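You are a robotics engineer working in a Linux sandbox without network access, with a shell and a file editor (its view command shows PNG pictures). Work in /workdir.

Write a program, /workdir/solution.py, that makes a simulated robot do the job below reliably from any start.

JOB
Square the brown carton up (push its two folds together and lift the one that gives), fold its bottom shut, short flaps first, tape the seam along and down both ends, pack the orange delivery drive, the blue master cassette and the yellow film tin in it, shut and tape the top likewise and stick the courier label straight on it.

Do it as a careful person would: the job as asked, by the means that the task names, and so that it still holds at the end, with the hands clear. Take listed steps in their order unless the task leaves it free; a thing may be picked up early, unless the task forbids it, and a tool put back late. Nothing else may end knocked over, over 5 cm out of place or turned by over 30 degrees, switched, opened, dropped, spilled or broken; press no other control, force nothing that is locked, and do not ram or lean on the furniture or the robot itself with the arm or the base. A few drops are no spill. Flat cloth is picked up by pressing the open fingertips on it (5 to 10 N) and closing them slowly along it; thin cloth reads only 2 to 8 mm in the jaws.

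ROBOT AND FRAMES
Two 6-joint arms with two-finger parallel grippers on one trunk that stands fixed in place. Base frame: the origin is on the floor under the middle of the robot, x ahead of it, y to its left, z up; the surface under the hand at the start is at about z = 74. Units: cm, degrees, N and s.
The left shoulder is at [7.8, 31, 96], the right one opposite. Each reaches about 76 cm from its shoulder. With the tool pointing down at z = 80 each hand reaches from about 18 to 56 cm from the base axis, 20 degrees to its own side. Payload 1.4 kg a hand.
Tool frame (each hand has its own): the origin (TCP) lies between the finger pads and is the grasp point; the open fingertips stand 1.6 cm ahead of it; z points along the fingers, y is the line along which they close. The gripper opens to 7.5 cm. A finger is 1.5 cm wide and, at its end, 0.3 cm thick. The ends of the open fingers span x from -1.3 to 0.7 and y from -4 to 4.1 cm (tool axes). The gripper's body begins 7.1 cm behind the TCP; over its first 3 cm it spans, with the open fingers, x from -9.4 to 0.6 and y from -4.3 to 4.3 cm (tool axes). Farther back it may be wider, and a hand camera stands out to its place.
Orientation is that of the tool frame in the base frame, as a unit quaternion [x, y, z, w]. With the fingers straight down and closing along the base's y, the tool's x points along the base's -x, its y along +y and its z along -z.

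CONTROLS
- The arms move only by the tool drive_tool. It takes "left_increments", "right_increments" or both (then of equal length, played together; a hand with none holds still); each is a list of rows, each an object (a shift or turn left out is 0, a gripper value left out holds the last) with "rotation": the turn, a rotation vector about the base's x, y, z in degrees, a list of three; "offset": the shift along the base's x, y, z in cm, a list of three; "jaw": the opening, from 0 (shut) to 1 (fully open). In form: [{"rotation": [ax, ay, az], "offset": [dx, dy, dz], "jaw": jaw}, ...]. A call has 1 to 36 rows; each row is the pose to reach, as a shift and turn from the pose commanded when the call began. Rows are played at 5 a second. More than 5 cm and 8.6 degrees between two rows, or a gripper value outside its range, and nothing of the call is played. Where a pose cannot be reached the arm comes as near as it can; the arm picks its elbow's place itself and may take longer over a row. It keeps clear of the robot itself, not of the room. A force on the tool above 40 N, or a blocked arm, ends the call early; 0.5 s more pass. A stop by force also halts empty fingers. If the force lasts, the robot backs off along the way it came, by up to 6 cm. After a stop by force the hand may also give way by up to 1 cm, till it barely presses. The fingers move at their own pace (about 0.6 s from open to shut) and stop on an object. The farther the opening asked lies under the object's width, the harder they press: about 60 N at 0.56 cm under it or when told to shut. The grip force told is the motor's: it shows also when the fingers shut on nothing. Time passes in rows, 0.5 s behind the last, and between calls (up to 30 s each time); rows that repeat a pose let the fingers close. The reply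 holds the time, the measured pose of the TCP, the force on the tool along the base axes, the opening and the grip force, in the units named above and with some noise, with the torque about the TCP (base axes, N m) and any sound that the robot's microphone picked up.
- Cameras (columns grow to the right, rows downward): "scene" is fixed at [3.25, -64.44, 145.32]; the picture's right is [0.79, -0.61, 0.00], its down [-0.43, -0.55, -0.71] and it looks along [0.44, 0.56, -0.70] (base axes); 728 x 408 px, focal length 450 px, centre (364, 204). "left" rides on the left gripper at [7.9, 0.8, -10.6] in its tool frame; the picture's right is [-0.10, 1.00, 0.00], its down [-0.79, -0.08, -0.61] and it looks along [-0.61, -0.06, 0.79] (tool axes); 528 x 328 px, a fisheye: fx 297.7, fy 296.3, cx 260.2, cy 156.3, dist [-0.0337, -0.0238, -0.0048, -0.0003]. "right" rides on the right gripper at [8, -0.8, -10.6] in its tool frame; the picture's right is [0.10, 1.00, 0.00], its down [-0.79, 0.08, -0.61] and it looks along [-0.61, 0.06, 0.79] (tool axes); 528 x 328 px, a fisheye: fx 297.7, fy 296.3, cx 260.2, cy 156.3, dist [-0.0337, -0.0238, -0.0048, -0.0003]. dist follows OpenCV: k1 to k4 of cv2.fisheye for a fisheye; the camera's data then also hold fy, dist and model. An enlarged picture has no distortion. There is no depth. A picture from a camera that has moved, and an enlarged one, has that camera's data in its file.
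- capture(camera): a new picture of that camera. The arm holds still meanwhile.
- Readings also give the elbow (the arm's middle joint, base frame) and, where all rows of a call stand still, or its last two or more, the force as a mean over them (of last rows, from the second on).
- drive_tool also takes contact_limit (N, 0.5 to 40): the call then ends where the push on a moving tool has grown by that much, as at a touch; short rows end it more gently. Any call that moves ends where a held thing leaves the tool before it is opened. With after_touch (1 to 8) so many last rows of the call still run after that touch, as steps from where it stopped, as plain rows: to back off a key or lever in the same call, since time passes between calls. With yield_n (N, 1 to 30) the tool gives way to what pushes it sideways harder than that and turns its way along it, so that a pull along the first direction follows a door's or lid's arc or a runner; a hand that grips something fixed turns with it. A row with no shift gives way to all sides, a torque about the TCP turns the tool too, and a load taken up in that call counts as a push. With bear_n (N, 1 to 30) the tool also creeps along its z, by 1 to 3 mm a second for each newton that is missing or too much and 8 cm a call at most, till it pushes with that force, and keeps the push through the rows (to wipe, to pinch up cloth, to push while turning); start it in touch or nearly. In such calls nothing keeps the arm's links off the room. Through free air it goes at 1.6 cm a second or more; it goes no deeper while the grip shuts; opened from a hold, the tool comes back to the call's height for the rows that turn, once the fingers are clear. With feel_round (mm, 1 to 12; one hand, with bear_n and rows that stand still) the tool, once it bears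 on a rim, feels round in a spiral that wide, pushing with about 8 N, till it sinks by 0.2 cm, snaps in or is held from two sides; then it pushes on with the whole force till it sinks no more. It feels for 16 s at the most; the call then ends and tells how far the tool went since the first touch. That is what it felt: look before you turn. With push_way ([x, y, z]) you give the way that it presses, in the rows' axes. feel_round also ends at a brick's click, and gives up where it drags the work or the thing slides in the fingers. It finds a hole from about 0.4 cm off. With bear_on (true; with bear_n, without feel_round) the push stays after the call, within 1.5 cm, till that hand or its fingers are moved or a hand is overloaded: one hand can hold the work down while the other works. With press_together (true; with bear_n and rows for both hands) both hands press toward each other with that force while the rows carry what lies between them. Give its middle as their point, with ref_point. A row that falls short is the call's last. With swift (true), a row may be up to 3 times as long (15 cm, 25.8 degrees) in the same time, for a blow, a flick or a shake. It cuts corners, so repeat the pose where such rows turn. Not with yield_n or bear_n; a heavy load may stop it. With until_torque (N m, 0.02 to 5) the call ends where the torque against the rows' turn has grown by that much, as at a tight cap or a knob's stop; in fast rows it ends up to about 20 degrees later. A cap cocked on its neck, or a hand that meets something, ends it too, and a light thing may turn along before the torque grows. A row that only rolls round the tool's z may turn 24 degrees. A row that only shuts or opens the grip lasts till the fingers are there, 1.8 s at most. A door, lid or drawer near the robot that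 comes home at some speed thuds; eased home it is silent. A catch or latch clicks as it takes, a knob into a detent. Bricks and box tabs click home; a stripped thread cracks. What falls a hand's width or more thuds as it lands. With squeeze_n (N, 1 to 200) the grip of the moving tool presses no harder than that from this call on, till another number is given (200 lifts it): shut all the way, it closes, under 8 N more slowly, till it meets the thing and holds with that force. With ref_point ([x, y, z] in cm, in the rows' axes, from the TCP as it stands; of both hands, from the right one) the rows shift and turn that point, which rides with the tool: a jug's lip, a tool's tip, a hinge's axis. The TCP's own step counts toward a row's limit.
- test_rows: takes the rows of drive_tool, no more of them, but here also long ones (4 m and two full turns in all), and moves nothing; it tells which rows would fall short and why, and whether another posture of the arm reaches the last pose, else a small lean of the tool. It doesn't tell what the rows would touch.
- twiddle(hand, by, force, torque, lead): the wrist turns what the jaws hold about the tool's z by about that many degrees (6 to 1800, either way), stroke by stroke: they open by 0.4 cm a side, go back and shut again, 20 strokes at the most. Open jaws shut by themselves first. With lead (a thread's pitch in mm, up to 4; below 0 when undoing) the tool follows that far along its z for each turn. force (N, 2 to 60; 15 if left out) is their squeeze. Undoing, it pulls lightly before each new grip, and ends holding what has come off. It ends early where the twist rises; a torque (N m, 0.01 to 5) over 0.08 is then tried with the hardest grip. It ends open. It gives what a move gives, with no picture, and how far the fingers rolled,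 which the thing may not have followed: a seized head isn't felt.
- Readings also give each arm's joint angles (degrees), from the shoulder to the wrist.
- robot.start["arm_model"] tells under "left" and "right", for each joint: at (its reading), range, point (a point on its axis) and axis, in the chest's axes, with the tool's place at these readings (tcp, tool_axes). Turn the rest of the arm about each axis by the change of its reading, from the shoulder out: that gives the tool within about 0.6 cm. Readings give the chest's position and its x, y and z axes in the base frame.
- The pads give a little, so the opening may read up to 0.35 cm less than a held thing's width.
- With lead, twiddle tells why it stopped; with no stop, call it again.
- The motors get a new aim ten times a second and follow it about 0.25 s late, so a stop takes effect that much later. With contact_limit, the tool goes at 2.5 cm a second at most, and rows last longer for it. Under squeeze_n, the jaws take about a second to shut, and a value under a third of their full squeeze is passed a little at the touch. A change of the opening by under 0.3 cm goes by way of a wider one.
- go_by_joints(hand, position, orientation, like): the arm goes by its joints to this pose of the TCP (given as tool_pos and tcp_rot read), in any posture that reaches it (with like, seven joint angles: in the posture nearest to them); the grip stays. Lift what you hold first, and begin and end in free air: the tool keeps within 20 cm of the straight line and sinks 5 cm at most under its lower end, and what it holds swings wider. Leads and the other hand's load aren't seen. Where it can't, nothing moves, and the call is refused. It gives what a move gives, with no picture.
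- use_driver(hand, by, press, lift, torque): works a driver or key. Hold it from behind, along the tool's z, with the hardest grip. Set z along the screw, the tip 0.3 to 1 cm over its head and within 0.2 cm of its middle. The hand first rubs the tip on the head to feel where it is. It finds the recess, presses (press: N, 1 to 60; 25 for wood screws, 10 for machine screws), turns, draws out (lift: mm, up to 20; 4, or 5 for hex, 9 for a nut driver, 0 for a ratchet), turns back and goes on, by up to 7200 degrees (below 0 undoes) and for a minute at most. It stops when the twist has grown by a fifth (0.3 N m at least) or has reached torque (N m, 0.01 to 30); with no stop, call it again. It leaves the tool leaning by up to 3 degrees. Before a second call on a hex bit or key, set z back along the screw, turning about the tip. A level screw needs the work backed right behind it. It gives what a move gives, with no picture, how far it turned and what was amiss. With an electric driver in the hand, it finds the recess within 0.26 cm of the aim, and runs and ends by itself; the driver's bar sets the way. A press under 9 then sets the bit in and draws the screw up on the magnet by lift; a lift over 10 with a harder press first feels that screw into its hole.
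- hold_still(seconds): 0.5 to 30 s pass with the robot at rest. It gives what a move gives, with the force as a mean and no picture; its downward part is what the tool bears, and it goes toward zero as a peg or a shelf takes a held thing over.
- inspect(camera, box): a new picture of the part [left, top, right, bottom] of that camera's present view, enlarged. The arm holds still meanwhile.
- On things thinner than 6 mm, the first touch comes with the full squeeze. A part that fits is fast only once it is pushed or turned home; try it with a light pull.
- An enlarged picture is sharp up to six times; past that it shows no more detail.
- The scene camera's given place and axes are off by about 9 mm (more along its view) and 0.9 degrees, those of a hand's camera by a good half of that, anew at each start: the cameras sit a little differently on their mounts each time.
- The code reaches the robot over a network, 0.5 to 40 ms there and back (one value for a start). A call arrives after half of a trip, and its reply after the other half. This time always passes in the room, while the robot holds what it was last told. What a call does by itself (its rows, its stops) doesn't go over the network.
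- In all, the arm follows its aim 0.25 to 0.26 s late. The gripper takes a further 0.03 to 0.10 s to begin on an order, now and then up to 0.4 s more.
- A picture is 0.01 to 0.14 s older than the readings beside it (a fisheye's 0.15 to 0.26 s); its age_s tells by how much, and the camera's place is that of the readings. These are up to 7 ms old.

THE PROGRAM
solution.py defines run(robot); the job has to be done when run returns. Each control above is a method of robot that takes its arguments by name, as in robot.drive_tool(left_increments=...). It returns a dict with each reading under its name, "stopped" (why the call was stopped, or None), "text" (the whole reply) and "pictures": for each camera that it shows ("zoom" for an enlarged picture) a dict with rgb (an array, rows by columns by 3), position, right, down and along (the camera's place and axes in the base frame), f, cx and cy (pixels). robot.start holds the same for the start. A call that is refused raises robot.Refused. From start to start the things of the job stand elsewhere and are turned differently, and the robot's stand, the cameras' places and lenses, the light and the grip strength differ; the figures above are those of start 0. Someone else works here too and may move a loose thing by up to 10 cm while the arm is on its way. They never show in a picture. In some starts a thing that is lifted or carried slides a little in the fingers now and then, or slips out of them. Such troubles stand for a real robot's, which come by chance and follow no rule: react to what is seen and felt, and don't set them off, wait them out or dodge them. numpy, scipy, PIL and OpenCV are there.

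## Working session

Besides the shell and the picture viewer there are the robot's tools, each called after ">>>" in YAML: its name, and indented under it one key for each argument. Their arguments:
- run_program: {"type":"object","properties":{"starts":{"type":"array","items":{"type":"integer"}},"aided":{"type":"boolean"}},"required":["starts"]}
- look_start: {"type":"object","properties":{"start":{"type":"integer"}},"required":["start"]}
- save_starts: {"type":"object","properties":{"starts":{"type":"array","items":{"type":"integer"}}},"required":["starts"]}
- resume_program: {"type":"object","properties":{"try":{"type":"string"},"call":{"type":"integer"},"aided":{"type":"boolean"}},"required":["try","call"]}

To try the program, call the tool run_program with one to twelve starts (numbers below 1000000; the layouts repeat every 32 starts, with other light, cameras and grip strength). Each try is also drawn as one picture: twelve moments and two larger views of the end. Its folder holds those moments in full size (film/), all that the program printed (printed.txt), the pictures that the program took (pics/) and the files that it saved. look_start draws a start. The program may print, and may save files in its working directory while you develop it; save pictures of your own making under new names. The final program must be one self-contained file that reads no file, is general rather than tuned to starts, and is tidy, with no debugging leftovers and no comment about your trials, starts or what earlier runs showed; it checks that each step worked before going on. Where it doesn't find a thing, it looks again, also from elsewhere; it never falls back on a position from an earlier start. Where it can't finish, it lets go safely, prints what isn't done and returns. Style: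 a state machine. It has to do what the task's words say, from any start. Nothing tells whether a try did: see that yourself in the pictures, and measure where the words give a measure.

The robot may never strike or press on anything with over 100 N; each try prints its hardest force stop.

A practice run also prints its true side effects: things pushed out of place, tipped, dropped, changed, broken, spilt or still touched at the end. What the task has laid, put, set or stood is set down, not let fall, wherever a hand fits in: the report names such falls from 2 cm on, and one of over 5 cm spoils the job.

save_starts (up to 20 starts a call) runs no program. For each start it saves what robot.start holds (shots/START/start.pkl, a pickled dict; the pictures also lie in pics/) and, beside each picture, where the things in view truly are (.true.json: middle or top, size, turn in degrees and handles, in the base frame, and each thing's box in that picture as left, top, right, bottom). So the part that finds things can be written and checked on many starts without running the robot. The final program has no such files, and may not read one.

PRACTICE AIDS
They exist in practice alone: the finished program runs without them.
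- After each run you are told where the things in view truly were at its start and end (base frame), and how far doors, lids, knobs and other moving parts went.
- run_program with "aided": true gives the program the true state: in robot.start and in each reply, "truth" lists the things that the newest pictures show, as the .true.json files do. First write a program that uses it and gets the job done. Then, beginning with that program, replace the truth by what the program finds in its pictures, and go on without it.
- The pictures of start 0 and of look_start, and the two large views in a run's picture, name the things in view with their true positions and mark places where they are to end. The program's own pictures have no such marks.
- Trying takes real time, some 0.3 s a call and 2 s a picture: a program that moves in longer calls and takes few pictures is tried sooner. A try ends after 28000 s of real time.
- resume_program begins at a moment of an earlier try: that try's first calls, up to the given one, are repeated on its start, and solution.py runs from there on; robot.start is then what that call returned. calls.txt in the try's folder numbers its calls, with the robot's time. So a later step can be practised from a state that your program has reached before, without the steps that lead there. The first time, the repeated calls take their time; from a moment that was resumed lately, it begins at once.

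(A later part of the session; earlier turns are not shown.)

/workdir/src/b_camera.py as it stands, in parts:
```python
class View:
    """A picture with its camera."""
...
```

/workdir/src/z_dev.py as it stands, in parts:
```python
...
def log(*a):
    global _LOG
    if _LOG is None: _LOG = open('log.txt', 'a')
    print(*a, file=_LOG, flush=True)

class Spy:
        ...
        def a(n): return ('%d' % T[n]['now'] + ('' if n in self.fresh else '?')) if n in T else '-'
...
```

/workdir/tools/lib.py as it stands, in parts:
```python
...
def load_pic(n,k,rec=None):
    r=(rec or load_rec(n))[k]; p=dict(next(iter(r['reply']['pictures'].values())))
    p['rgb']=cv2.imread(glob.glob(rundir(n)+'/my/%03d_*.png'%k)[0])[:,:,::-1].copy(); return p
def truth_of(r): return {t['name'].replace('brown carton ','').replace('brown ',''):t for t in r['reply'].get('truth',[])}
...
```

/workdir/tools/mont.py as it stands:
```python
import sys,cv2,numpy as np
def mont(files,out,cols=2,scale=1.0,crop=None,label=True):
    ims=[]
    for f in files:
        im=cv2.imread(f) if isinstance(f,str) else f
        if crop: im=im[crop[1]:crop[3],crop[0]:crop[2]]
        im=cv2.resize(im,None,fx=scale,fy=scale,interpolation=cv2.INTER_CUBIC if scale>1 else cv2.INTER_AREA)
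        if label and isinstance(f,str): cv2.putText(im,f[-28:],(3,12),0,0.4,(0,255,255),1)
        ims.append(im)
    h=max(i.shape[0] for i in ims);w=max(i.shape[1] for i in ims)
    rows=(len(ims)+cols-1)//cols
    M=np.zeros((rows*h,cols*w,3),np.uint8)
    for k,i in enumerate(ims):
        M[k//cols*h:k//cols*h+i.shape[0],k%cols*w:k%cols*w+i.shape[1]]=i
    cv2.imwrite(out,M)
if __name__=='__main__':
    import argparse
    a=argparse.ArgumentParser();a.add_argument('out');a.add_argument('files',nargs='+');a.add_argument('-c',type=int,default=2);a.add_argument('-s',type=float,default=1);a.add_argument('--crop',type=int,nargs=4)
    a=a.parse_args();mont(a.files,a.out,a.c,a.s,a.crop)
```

>>> run_program:
  starts: [1,3,9,4]
  aided: true

```text
start 1: the program ran to its end; ended at 44 s after 36 calls; force stops 0; side effects: none; picture: runs/038_start1/film.png
truly, at the start (base frame, cm): brown carton middle [38.0, -11.9, 74.2], turned -103.0 degrees; orange delivery drive middle [31.9, 6.8, 75.0], turned -97.0 degrees; brown carton inside top [33.9, -11.0, 80.8], turned -103.0 degrees; blue master cassette middle [43.5, 7.5, 74.8], turned 37.0 degrees; yellow film tin middle [38.3, 23.0, 75.0], turned -98.0 degrees; courier label middle [58.1, 11.6, 81.5], turned -97.0 degrees; brown carton left bottom flap middle [31.2, -6.8, 74.8], turned to 0.0 degrees (shut 90.0, open 0.0); brown carton front bottom flap middle [30.0, -10.1, 74.2], turned to 0.0 degrees (shut 90.0, open 0.0); brown carton left wall middle [38.7, -8.5, 74.8], turned to 2.0 degrees (shut 90.0, open 0.0); brown carton back bottom flap middle [27.2, -22.8, 75.0], turned to 0.0 degrees (shut 90.0, open 0.0); brown carton right bottom flap middle [26.8, -26.3, 74.4], turned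 to -0.0 degrees (shut 90.0, open 0.0); brown carton back wall middle [35.1, -24.6, 75.0], turned to 178.0 degrees (shut 90.0, open 0.0); brown carton left top flap middle [46.3, -10.2, 74.8], turned to 0.0 degrees (shut 90.0, open 0.0); brown carton right wall middle [34.3, -28.0, 74.4], turned to 2.0 degrees (shut 90.0, open 0.0); brown carton front top flap middle [45.9, -13.7, 74.2], turned to 0.0 degrees (shut 90.0, open 0.0); label feeder middle [61.4, 11.2, 77.7], turned -97.0 degrees
truly, at the end (base frame, cm): orange delivery drive middle [31.9, 6.8, 75.0], turned -97.0 degrees; brown carton inside top [33.9, -11.0, 80.8], turned -103.0 degrees; blue master cassette middle [43.5, 7.5, 74.8], turned 37.0 degrees; yellow film tin middle [38.3, 23.0, 75.0], turned -98.0 degrees; courier label middle [58.1, 11.6, 81.5], turned -97.0 degrees; brown carton right bottom flap middle [26.8, -26.3, 74.4], turned to -0.0 degrees (shut 90.0, open 0.0); brown carton right wall middle [34.3, -28.0, 74.4], turned to 2.0 degrees (shut 90.0, open 0.0); red tape gun middle [44.9, -41.9, 76.9], turned 2.0 degrees; brown carton back bottom flap middle [27.2, -22.8, 75.0], turned to 0.0 degrees (shut 90.0, open 0.0); brown carton back wall middle [35.1, -24.6, 75.0], turned to 178.0 degrees (shut 90.0, open 0.0); brown carton right top flap middle [41.9, -29.7, 74.4], turned to -0.0 degrees (shut 90.0, open 0.0); brown carton back top flap middle [43.1, -26.4, 75.0], turned to 0.0 degrees (shut 90.0, open 0.0); yellow t-shirt middle [47.8, 56.3, 77.2], its own corners (two of the hem, then the upper outer ends) [[45.4, 53.6, 74.1], [46.4, 59.4, 74.1], [44.9, 65.4, 74.1], [52.4, 51.6, 74.1]], the middle of its top edge [49.0, 58.0, 79.8], 20% lying open; brown carton front bottom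 flap middle [30.0, -10.1, 74.2], turned to 0.0 degrees (shut 90.0, open 0.0); brown carton front top flap middle [45.9, -13.7, 74.2], turned to 0.0 degrees (shut 90.0, open 0.0); brown carton left bottom flap middle [31.2, -6.8, 74.8], turned to 0.0 degrees (shut 90.0, open 0.0)
truly, parts that move: brown carton left bottom flap turns from 90 (shut) to 0 (open) degrees: 0 at the start, 0 to 0 on the way, 0 at the end; brown carton front bottom flap turns from 90 (shut) to 0 (open) degrees: 0 at the start, 0 to 0 on the way, 0 at the end; brown carton left wall turns from 90 (shut) to 0 (open) degrees: 2 at the start, 2 to 2 on the way, 2 at the end; brown carton back bottom flap turns from 90 (shut) to 0 (open) degrees: 0 at the start, 0 to 0 on the way, 0 at the end; brown carton right bottom flap turns from 90 (shut) to 0 (open) degrees: -0 at the start, -0 to -0 on the way, -0 at the end; brown carton back wall turns from 90 (shut) to 0 (open) degrees: 178 at the start, 178 to 178 on the way, 178 at the end; brown carton left top flap turns from 90 (shut) to 0 (open) degrees: 0 at the start, 0 to 0 on the way, 0 at the end; brown carton right wall turns from 90 (shut) to 0 (open) degrees: 2 at the start, 2 to 2 on the way, 2 at the end

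start 3: the program ran to its end; ended at 43 s after 36 calls; force stops 0; side effects: none; picture: runs/038_start3/film.png
truly, at the start (base frame, cm): brown carton middle [37.7, -13.8, 74.2], turned -84.0 degrees; orange delivery drive middle [43.4, 7.9, 75.0], turned -42.0 degrees; brown carton inside top [33.5, -14.2, 80.8], turned -84.0 degrees; blue master cassette middle [49.4, 21.2, 74.8], turned -108.0 degrees; yellow film tin middle [61.1, -10.7, 75.0], turned -32.0 degrees; courier label middle [58.8, 19.6, 81.5], turned -76.0 degrees; brown carton back bottom flap middle [31.1, -27.6, 75.0], turned to 0.0 degrees (shut 90.0, open 0.0); brown carton back wall middle [39.1, -26.7, 75.0], turned to 178.0 degrees (shut 90.0, open 0.0); brown carton front bottom flap middle [29.6, -14.7, 74.2], turned to 0.0 degrees (shut 90.0, open 0.0); brown carton right bottom flap middle [31.8, -31.0, 74.4], turned to -0.0 degrees (shut 90.0, open 0.0); brown carton left bottom flap middle [29.6, -11.1, 74.8], turned to 0.0 degrees (shut 90.0, open 0.0); brown carton right wall middle [39.5, -30.2, 74.4], turned to 2.0 degrees (shut 90.0, open 0.0); brown carton left wall middle [37.3, -10.3, 74.8], turned to 2.0 degrees (shut 90.0, open 0.0); brown carton back top flap middle [47.2, -25.8, 75.0], turned to 0.0 degrees (shut 90.0, open 0.0); brown carton front top flap middle [45.8, -12.8, 74.2], turned to 0.0 degrees (shut 90.0, open 0.0); brown carton right top flap middle [47.2, -29.3, 74.4], turned to -0.0 degrees (shut 90.0, open 0.0)
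truly, at the end (base frame, cm): brown carton middle [37.7, -13.8, 74.2], turned -84.0 degrees; orange delivery drive middle [43.4, 7.9, 75.0], turned -42.0 degrees; brown carton inside top [33.5, -14.2, 80.8], turned -84.0 degrees; blue master cassette middle [49.4, 21.2, 74.8], turned -108.0 degrees; yellow film tin middle [61.1, -10.7, 75.0], turned -32.0 degrees; courier label middle [58.8, 19.6, 81.5], turned -76.0 degrees; brown carton right bottom flap middle [31.8, -31.0, 74.4], turned to -0.0 degrees (shut 90.0, open 0.0); brown carton back bottom flap middle [31.1, -27.6, 75.0], turned to 0.0 degrees (shut 90.0, open 0.0); brown carton right wall middle [39.5, -30.2, 74.4], turned to 2.0 degrees (shut 90.0, open 0.0); brown carton back wall middle [39.1, -26.7, 75.0], turned to 178.0 degrees (shut 90.0, open 0.0); red tape gun middle [48.6, -42.8, 76.9], turned 12.0 degrees; brown carton right top flap middle [47.2, -29.3, 74.4], turned to -0.0 degrees (shut 90.0, open 0.0); brown carton back top flap middle [47.2, -25.8, 75.0], turned to 0.0 degrees (shut 90.0, open 0.0); brown carton front bottom flap middle [29.6, -14.7, 74.2], turned to 0.0 degrees (shut 90.0, open 0.0); yellow t-shirt middle [52.8, 56.3, 77.2], its own corners (two of the hem, then the upper outer ends) [[50.4, 53.6, 74.1], [51.4, 59.4, 74.1], [49.9, 65.4, 74.1], [57.4, 51.6, 74.1]], the middle of its top edge [54.0, 58.0, 79.8], 20% lying open; brown carton left bottom flap middle [29.6, -11.1, 74.8], turned to 0.0 degrees (shut 90.0, open 0.0)
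truly, parts that move: brown carton back bottom flap turns from 90 (shut) to 0 (open) degrees: 0 at the start, 0 to 0 on the way, 0 at the end; brown carton back wall turns from 90 (shut) to 0 (open) degrees: 178 at the start, 178 to 178 on the way, 178 at the end; brown carton front bottom flap turns from 90 (shut) to 0 (open) degrees: 0 at the start, 0 to 0 on the way, 0 at the end; brown carton right bottom flap turns from 90 (shut) to 0 (open) degrees: -0 at the start, -0 to -0 on the way, -0 at the end; brown carton left bottom flap turns from 90 (shut) to 0 (open) degrees: 0 at the start, 0 to 0 on the way, 0 at the end; brown carton right wall turns from 90 (shut) to 0 (open) degrees: 2 at the start, 2 to 2 on the way, 2 at the end; brown carton left wall turns from 90 (shut) to 0 (open) degrees: 2 at the start, 2 to 2 on the way, 2 at the end; brown carton back top flap turns from 90 (shut) to 0 (open) degrees: 0 at the start, 0 to 0 on the way, 0 at the end

start 9: the program ran to its end; ended at 0 s after 0 calls; force stops 0; side effects: none; picture: runs/038_start9/film.png
truly, at the start (base frame, cm): orange delivery drive middle [35.0, 22.5, 75.0], turned -117.0 degrees; brown carton inside top [45.0, -4.2, 80.8], turned -92.0 degrees; blue master cassette middle [48.9, 22.3, 74.8], turned -39.0 degrees; yellow film tin middle [45.8, 11.6, 75.0], turned -80.0 degrees; courier label middle [61.9, 17.4, 81.5], turned -53.0 degrees; brown carton back bottom flap middle [40.6, -17.1, 75.0], turned to 0.0 degrees (shut 90.0, open 0.0); brown carton right bottom flap middle [40.9, -20.6, 74.4], turned to -0.0 degrees (shut 90.0, open 0.0); brown carton front bottom flap middle [41.1, -4.1, 74.2], turned to 0.0 degrees (shut 90.0, open 0.0);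 brown carton left bottom flap middle [41.6, -0.6, 74.8], turned to 0.0 degrees (shut 90.0, open 0.0); brown carton back wall middle [48.8, -17.4, 75.0], turned to 178.0 degrees (shut 90.0, open 0.0); brown carton right wall middle [48.6, -20.9, 74.4], turned to 2.0 degrees (shut 90.0, open 0.0); brown carton left wall middle [49.3, -0.9, 74.8], turned to 2.0 degrees (shut 90.0, open 0.0); brown carton back top flap middle [56.9, -17.7, 75.0], turned to 0.0 degrees (shut 90.0, open 0.0); label feeder middle [64.5, 19.4, 77.7], turned -53.0 degrees; brown carton right top flap middle [56.4, -21.2, 74.4], turned to -0.0 degrees (shut 90.0, open 0.0); brown carton front top flap middle [57.3, -4.7, 74.2], turned to 0.0 degrees (shut 90.0, open 0.0)
truly, at the end (base frame, cm): orange delivery drive middle [35.0, 22.5, 75.0], turned -117.0 degrees; brown carton inside top [45.0, -4.2, 80.8], turned -92.0 degrees; blue master cassette middle [48.9, 22.3, 74.8], turned -39.0 degrees; yellow film tin middle [45.8, 11.6, 75.0], turned -80.0 degrees; courier label middle [61.9, 17.4, 81.5], turned -53.0 degrees; brown carton back bottom flap middle [40.6, -17.1, 75.0], turned to 0.0 degrees (shut 90.0, open 0.0); brown carton right bottom flap middle [40.9, -20.6, 74.4], turned to -0.0 degrees (shut 90.0, open 0.0); brown carton front bottom flap middle [41.1, -4.1, 74.2], turned to 0.0 degrees (shut 90.0, open 0.0); brown carton left bottom flap middle [41.6, -0.6, 74.8], turned to 0.0 degrees (shut 90.0, open 0.0); brown carton back wall middle [48.8, -17.4, 75.0], turned to 178.0 degrees (shut 90.0, open 0.0); brown carton right wall middle [48.6, -20.9, 74.4], turned to 2.0 degrees (shut 90.0, open 0.0); brown carton left wall middle [49.3, -0.9, 74.8], turned to 2.0 degrees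 (shut 90.0, open 0.0); brown carton back top flap middle [56.9, -17.7, 75.0], turned to 0.0 degrees (shut 90.0, open 0.0); label feeder middle [64.5, 19.4, 77.7], turned -53.0 degrees; brown carton right top flap middle [56.4, -21.2, 74.4], turned to -0.0 degrees (shut 90.0, open 0.0); brown carton front top flap middle [57.3, -4.7, 74.2], turned to 0.0 degrees (shut 90.0, open 0.0)
truly, parts that move: brown carton back bottom flap turns from 90 (shut) to 0 (open) degrees: 0 at the start, 0 to 0 on the way, 0 at the end; brown carton right bottom flap turns from 90 (shut) to 0 (open) degrees: -0 at the start, -0 to -0 on the way, -0 at the end; brown carton front bottom flap turns from 90 (shut) to 0 (open) degrees: 0 at the start, 0 to 0 on the way, 0 at the end; brown carton left bottom flap turns from 90 (shut) to 0 (open) degrees: 0 at the start, 0 to 0 on the way, 0 at the end; brown carton back wall turns from 90 (shut) to 0 (open) degrees: 178 at the start, 178 to 178 on the way, 178 at the end; brown carton right wall turns from 90 (shut) to 0 (open) degrees: 2 at the start, 2 to 2 on the way, 2 at the end; brown carton left wall turns from 90 (shut) to 0 (open) degrees: 2 at the start, 2 to 2 on the way, 2 at the end; brown carton back top flap turns from 90 (shut) to 0 (open) degrees: 0 at the start, 0 to 0 on the way, 0 at the end

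start 4: the program ran to its end; ended at 44 s after 36 calls; force stops 0; side effects: none; picture: runs/038_start4/film.png
truly, at the start (base frame, cm): brown carton middle [46.0, -0.9, 74.2], turned -86.0 degrees; orange delivery drive middle [39.8, 16.9, 75.0], turned -102.0 degrees; brown carton inside top [41.8, -1.2, 80.8], turned -86.0 degrees; blue master cassette middle [61.8, 4.5, 74.8], turned -85.0 degrees; yellow film tin middle [60.2, 14.8, 75.0], turned -172.0 degrees; courier label middle [68.3, 21.5, 81.5], turned -88.0 degrees; brown carton back bottom flap middle [38.8, -14.4, 75.0], turned to 0.0 degrees (shut 90.0, open 0.0); brown carton right bottom flap middle [39.5, -17.9, 74.4], turned to -0.0 degrees (shut 90.0, open 0.0); brown carton front bottom flap middle [37.8, -1.5, 74.2], turned to 0.0 degrees (shut 90.0, open 0.0); brown carton left bottom flap middle [38.0, 2.0, 74.8], turned to 0.0 degrees (shut 90.0, open 0.0); brown carton back wall middle [46.9, -13.8, 75.0], turned to 178.0 degrees (shut 90.0, open 0.0); brown carton right wall middle [47.2, -17.4, 74.4], turned to 2.0 degrees (shut 90.0, open 0.0); brown carton left wall middle [45.7, 2.6, 74.8], turned to 2.0 degrees (shut 90.0, open 0.0); brown carton back top flap middle [55.0, -13.2, 75.0], turned to 0.0 degrees (shut 90.0, open 0.0); brown carton right top flap middle [54.9, -16.8, 74.4], turned to -0.0 degrees (shut 90.0, open 0.0); brown carton front top flap middle [54.1, -0.3, 74.2], turned to 0.0 degrees (shut 90.0, open 0.0)
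truly, at the end (base frame, cm): brown carton middle [46.0, -0.9, 74.2], turned -86.0 degrees; orange delivery drive middle [39.8, 16.9, 75.0], turned -102.0 degrees; brown carton inside top [41.8, -1.2, 80.8], turned -86.0 degrees; blue master cassette middle [61.8, 4.5, 74.8], turned -85.0 degrees; yellow film tin middle [60.2, 14.8, 75.0], turned -172.0 degrees; courier label middle [68.3, 21.5, 81.5], turned -88.0 degrees; red tape gun middle [53.1, -40.4, 76.9], turned 4.0 degrees; brown carton right bottom flap middle [39.5, -17.9, 74.4], turned to -0.0 degrees (shut 90.0, open 0.0); brown carton back bottom flap middle [38.8, -14.4, 75.0], turned to 0.0 degrees (shut 90.0, open 0.0); brown carton right wall middle [47.2, -17.4, 74.4], turned to 2.0 degrees (shut 90.0, open 0.0); brown carton back wall middle [46.9, -13.8, 75.0], turned to 178.0 degrees (shut 90.0, open 0.0); yellow t-shirt middle [57.8, 61.3, 77.2], its own corners (two of the hem, then the upper outer ends) [[55.4, 58.6, 74.1], [56.4, 64.4, 74.1], [54.9, 70.4, 74.1], [62.4, 56.6, 74.1]], the middle of its top edge [59.0, 63.0, 79.8], 20% lying open; brown carton right top flap middle [54.9, -16.8, 74.4], turned to -0.0 degrees (shut 90.0, open 0.0)
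truly, parts that move: brown carton back bottom flap turns from 90 (shut) to 0 (open) degrees: 0 at the start, 0 to 0 on the way, 0 at the end; brown carton right bottom flap turns from 90 (shut) to 0 (open) degrees: -0 at the start, -0 to -0 on the way, -0 at the end; brown carton front bottom flap turns from 90 (shut) to 0 (open) degrees: 0 at the start, 0 to 0 on the way, 0 at the end; brown carton left bottom flap turns from 90 (shut) to 0 (open) degrees: 0 at the start, 0 to 0 on the way, 0 at the end; brown carton back wall turns from 90 (shut) to 0 (open) degrees: 178 at the start, 178 to 178 on the way, 178 at the end; brown carton right wall turns from 90 (shut) to 0 (open) degrees: 2 at the start, 2 to 2 on the way, 2 at the end; brown carton left wall turns from 90 (shut) to 0 (open) degrees: 2 at the start, 2 to 2 on the way, 2 at the end; brown carton back top flap turns from 90 (shut) to 0 (open) degrees: 0 at the start, 0 to 0 on the way, 0 at the end
```

```bash
cd /workdir; for d in $(ls -d runs/* | tail -4); do echo $d; stat -c '%y' $d/rec.pkl; grep stopped $d/log.txt; done; python3 tools/mont.py tmp/a.png runs/038*/my/*t.png -c 4 -s 0.66
```

```text
runs/038_start1
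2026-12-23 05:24:34.671265281 +0000
runs/038_start3
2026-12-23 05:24:40.645611326 +0000
runs/038_start4
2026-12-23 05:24:31.417153665 +0000
runs/038_start9
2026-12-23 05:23:19.106760013 +0000
```

View /workdir/tmp/a.png

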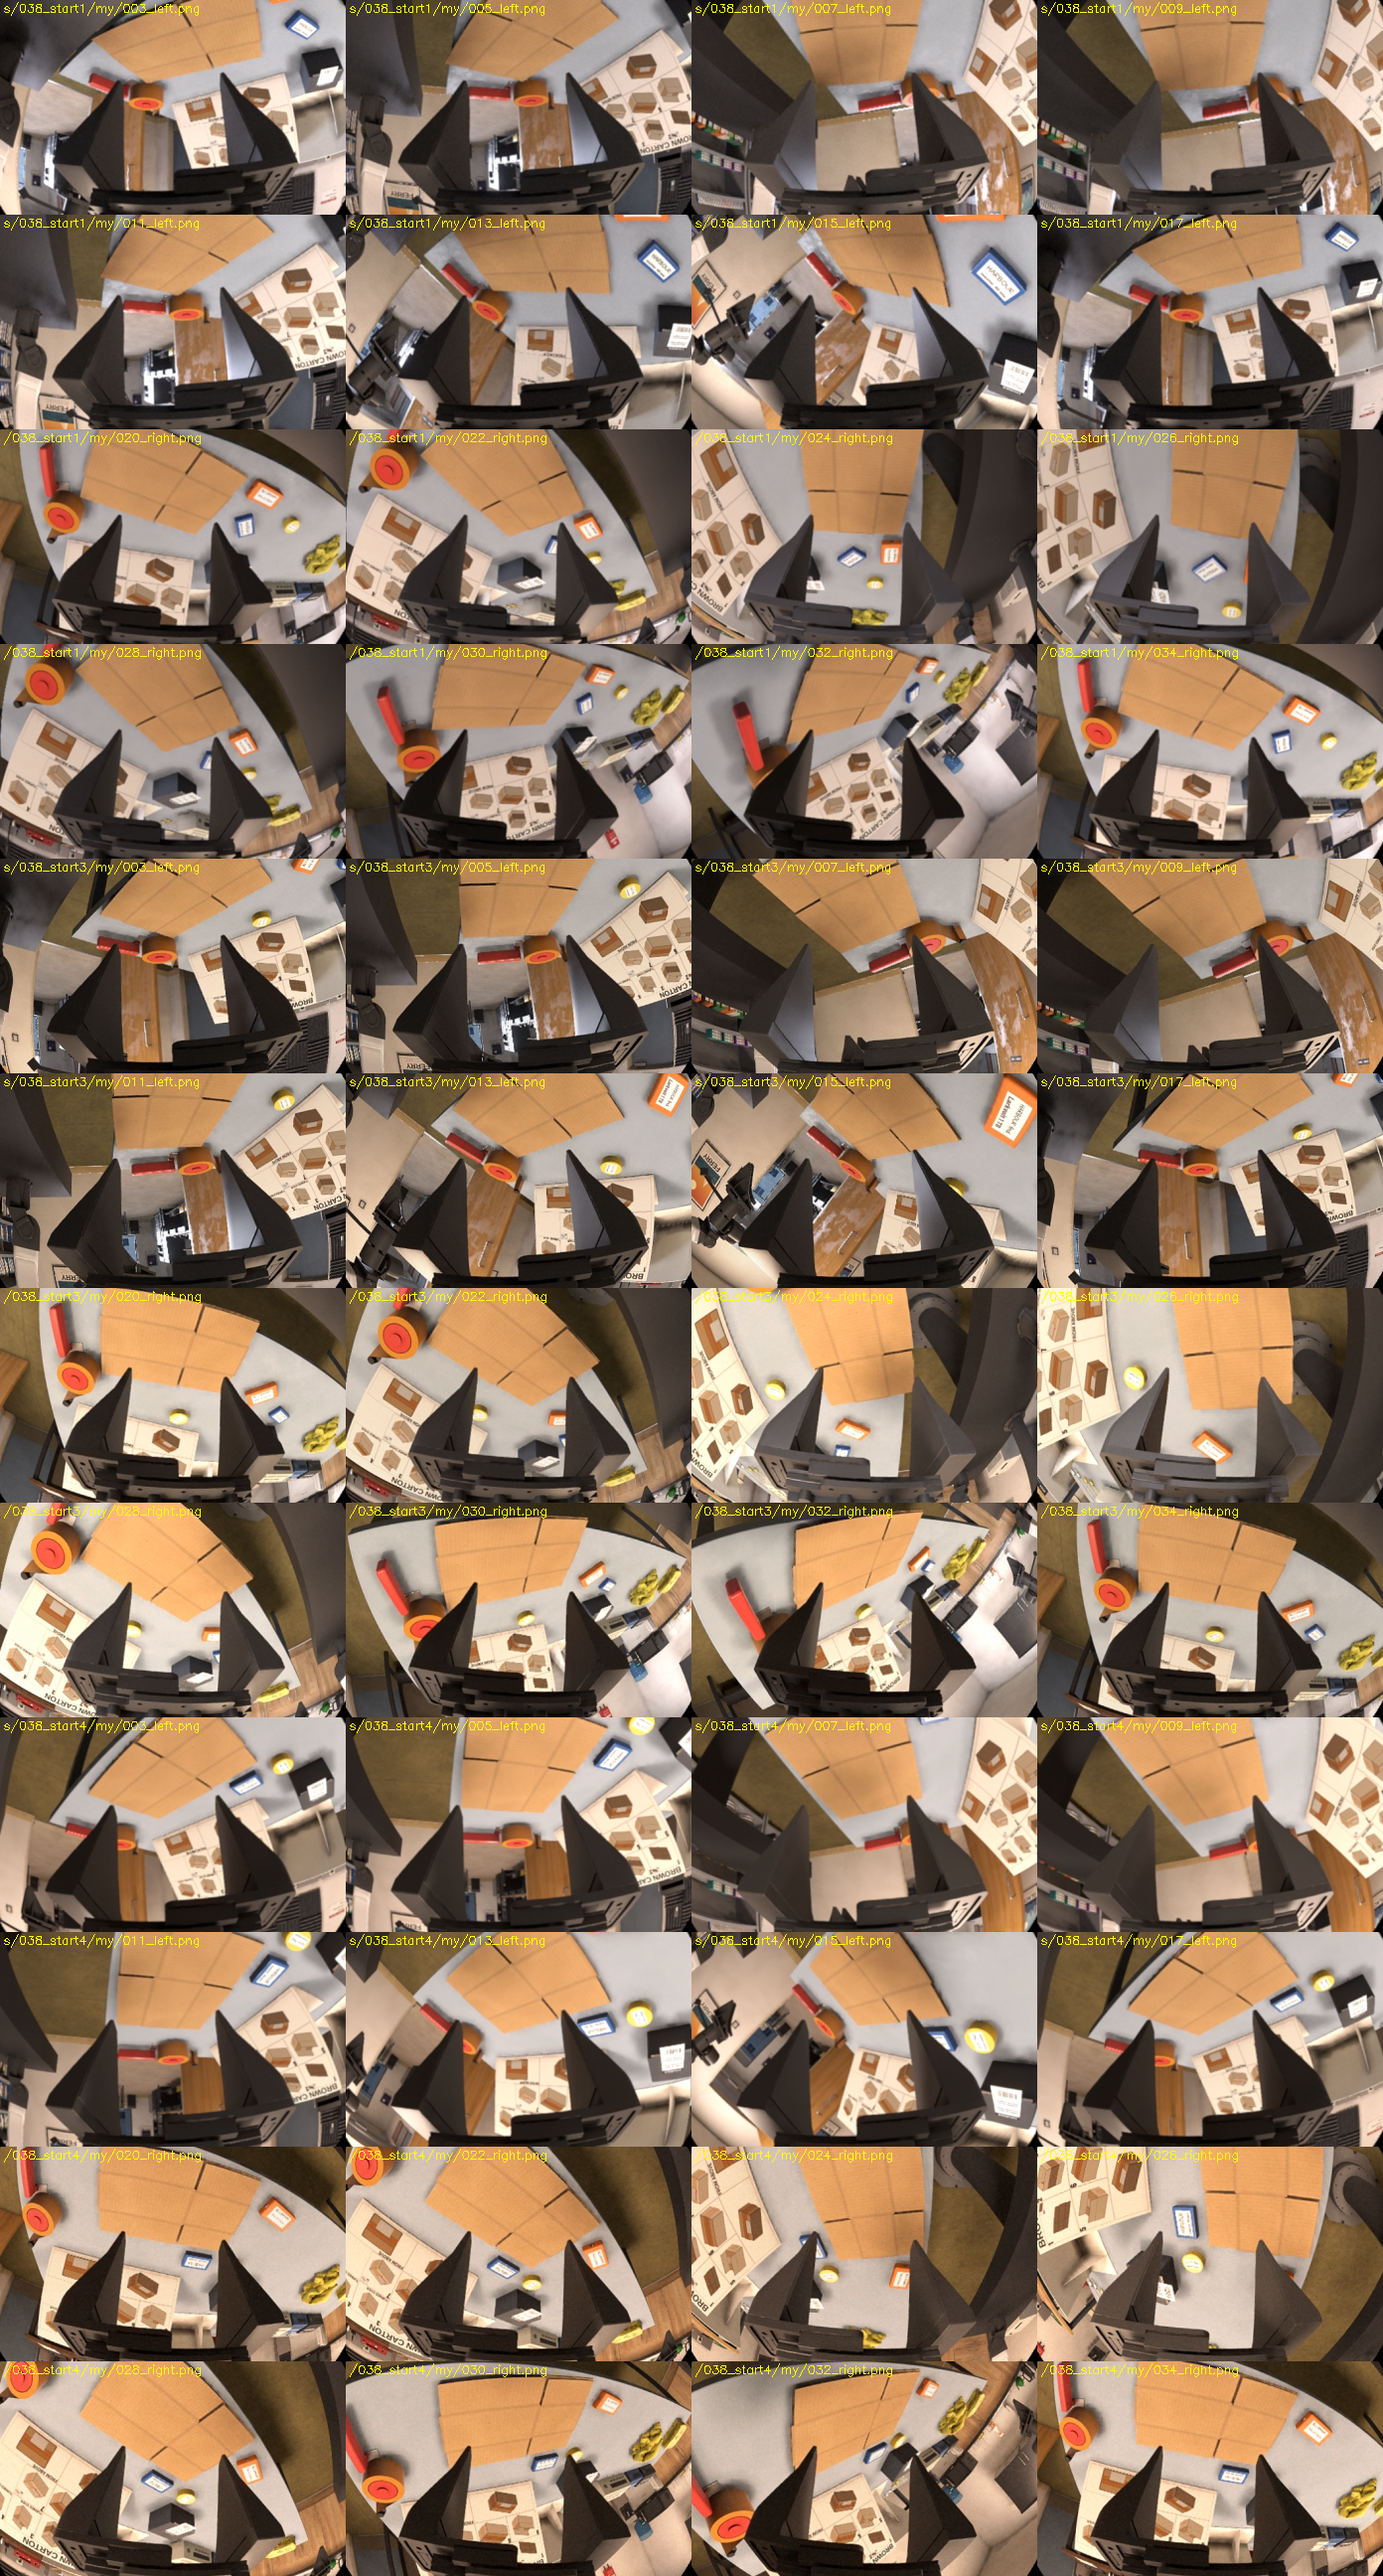

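```bash
cd /workdir
sed -i "s#def rundir(n): .*#def rundir(n): return glob.glob('/workdir/runs/%03d_start%d'%n if isinstance(n,tuple) else '/workdir/runs/%03d_*'%n)[0]#" tools/lib.py
cat >> tools/lib.py <<'E'
def truth_upto(rec,k):
    T={}
    for n in sorted(rec):
        if n<=k: T.update(truth_of(rec[n]))
    return T
E
cat > tmp/t.py <<'E'
exec(open('tools/lib.py').read())
ims=[]
for run,k in (((38,1),20),((38,3),34),((38,4),20),((38,4),3),((38,3),36),((38,1),36),(32,171),(37,205)):
    V=View(load_pic(run,k)); im=cv2.GaussianBlur(V.rgb,(0,0),1).astype(float)+4; L=np.log(im); ab=np.stack([L[...,0]-L[...,1],L[...,1]-L[...,2]],-1)
    g=(np.abs(ab).max(-1)<0.25)&(im.min(-1)>90)&(im.max(-1)<250); s=ab[g]; s=s[np.argsort(s.sum(1))]; w=np.median(s[:len(s)//2],0); print(run,k,w)
    P=np.zeros((330,340,3),np.uint8)+30; q=ab-w; x=np.clip((q[...,0]+0.6)*160,0,339).astype(int); y=np.clip(329-(q[...,1]+0.7)*160,0,329).astype(int)
    for t in (-.5,0,.5,1): cv2.line(P,(int((t+.6)*160),0),(int((t+.6)*160),330),(80,80,80)); cv2.line(P,(0,int(329-(t+.7)*160)),(340,int(329-(t+.7)*160)),(80,80,80))
    H=np.zeros((330,340)); np.add.at(H,(y,x),1); m=cv2.blur(H,(3,3))[y,x]>1.5
    P[y[m],x[m]]=V.rgb[m][:,::-1]; ims.append(P)
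mont(ims,'tmp/a.png',cols=4)
E
python3 tmp/t.py
```

```text
(38, 1) 20 [0.04 0.01]
(38, 3) 34 [0.05 0.05]
(38, 4) 20 [0.08 0.07]
(38, 4) 3 [0.04 0.02]
(38, 3) 36 [0.05 0.05]
(38, 1) 36 [ 0.02 -0.01]
32 171 [0.02 0.  ]
37 205 [0.09 0.02]
```

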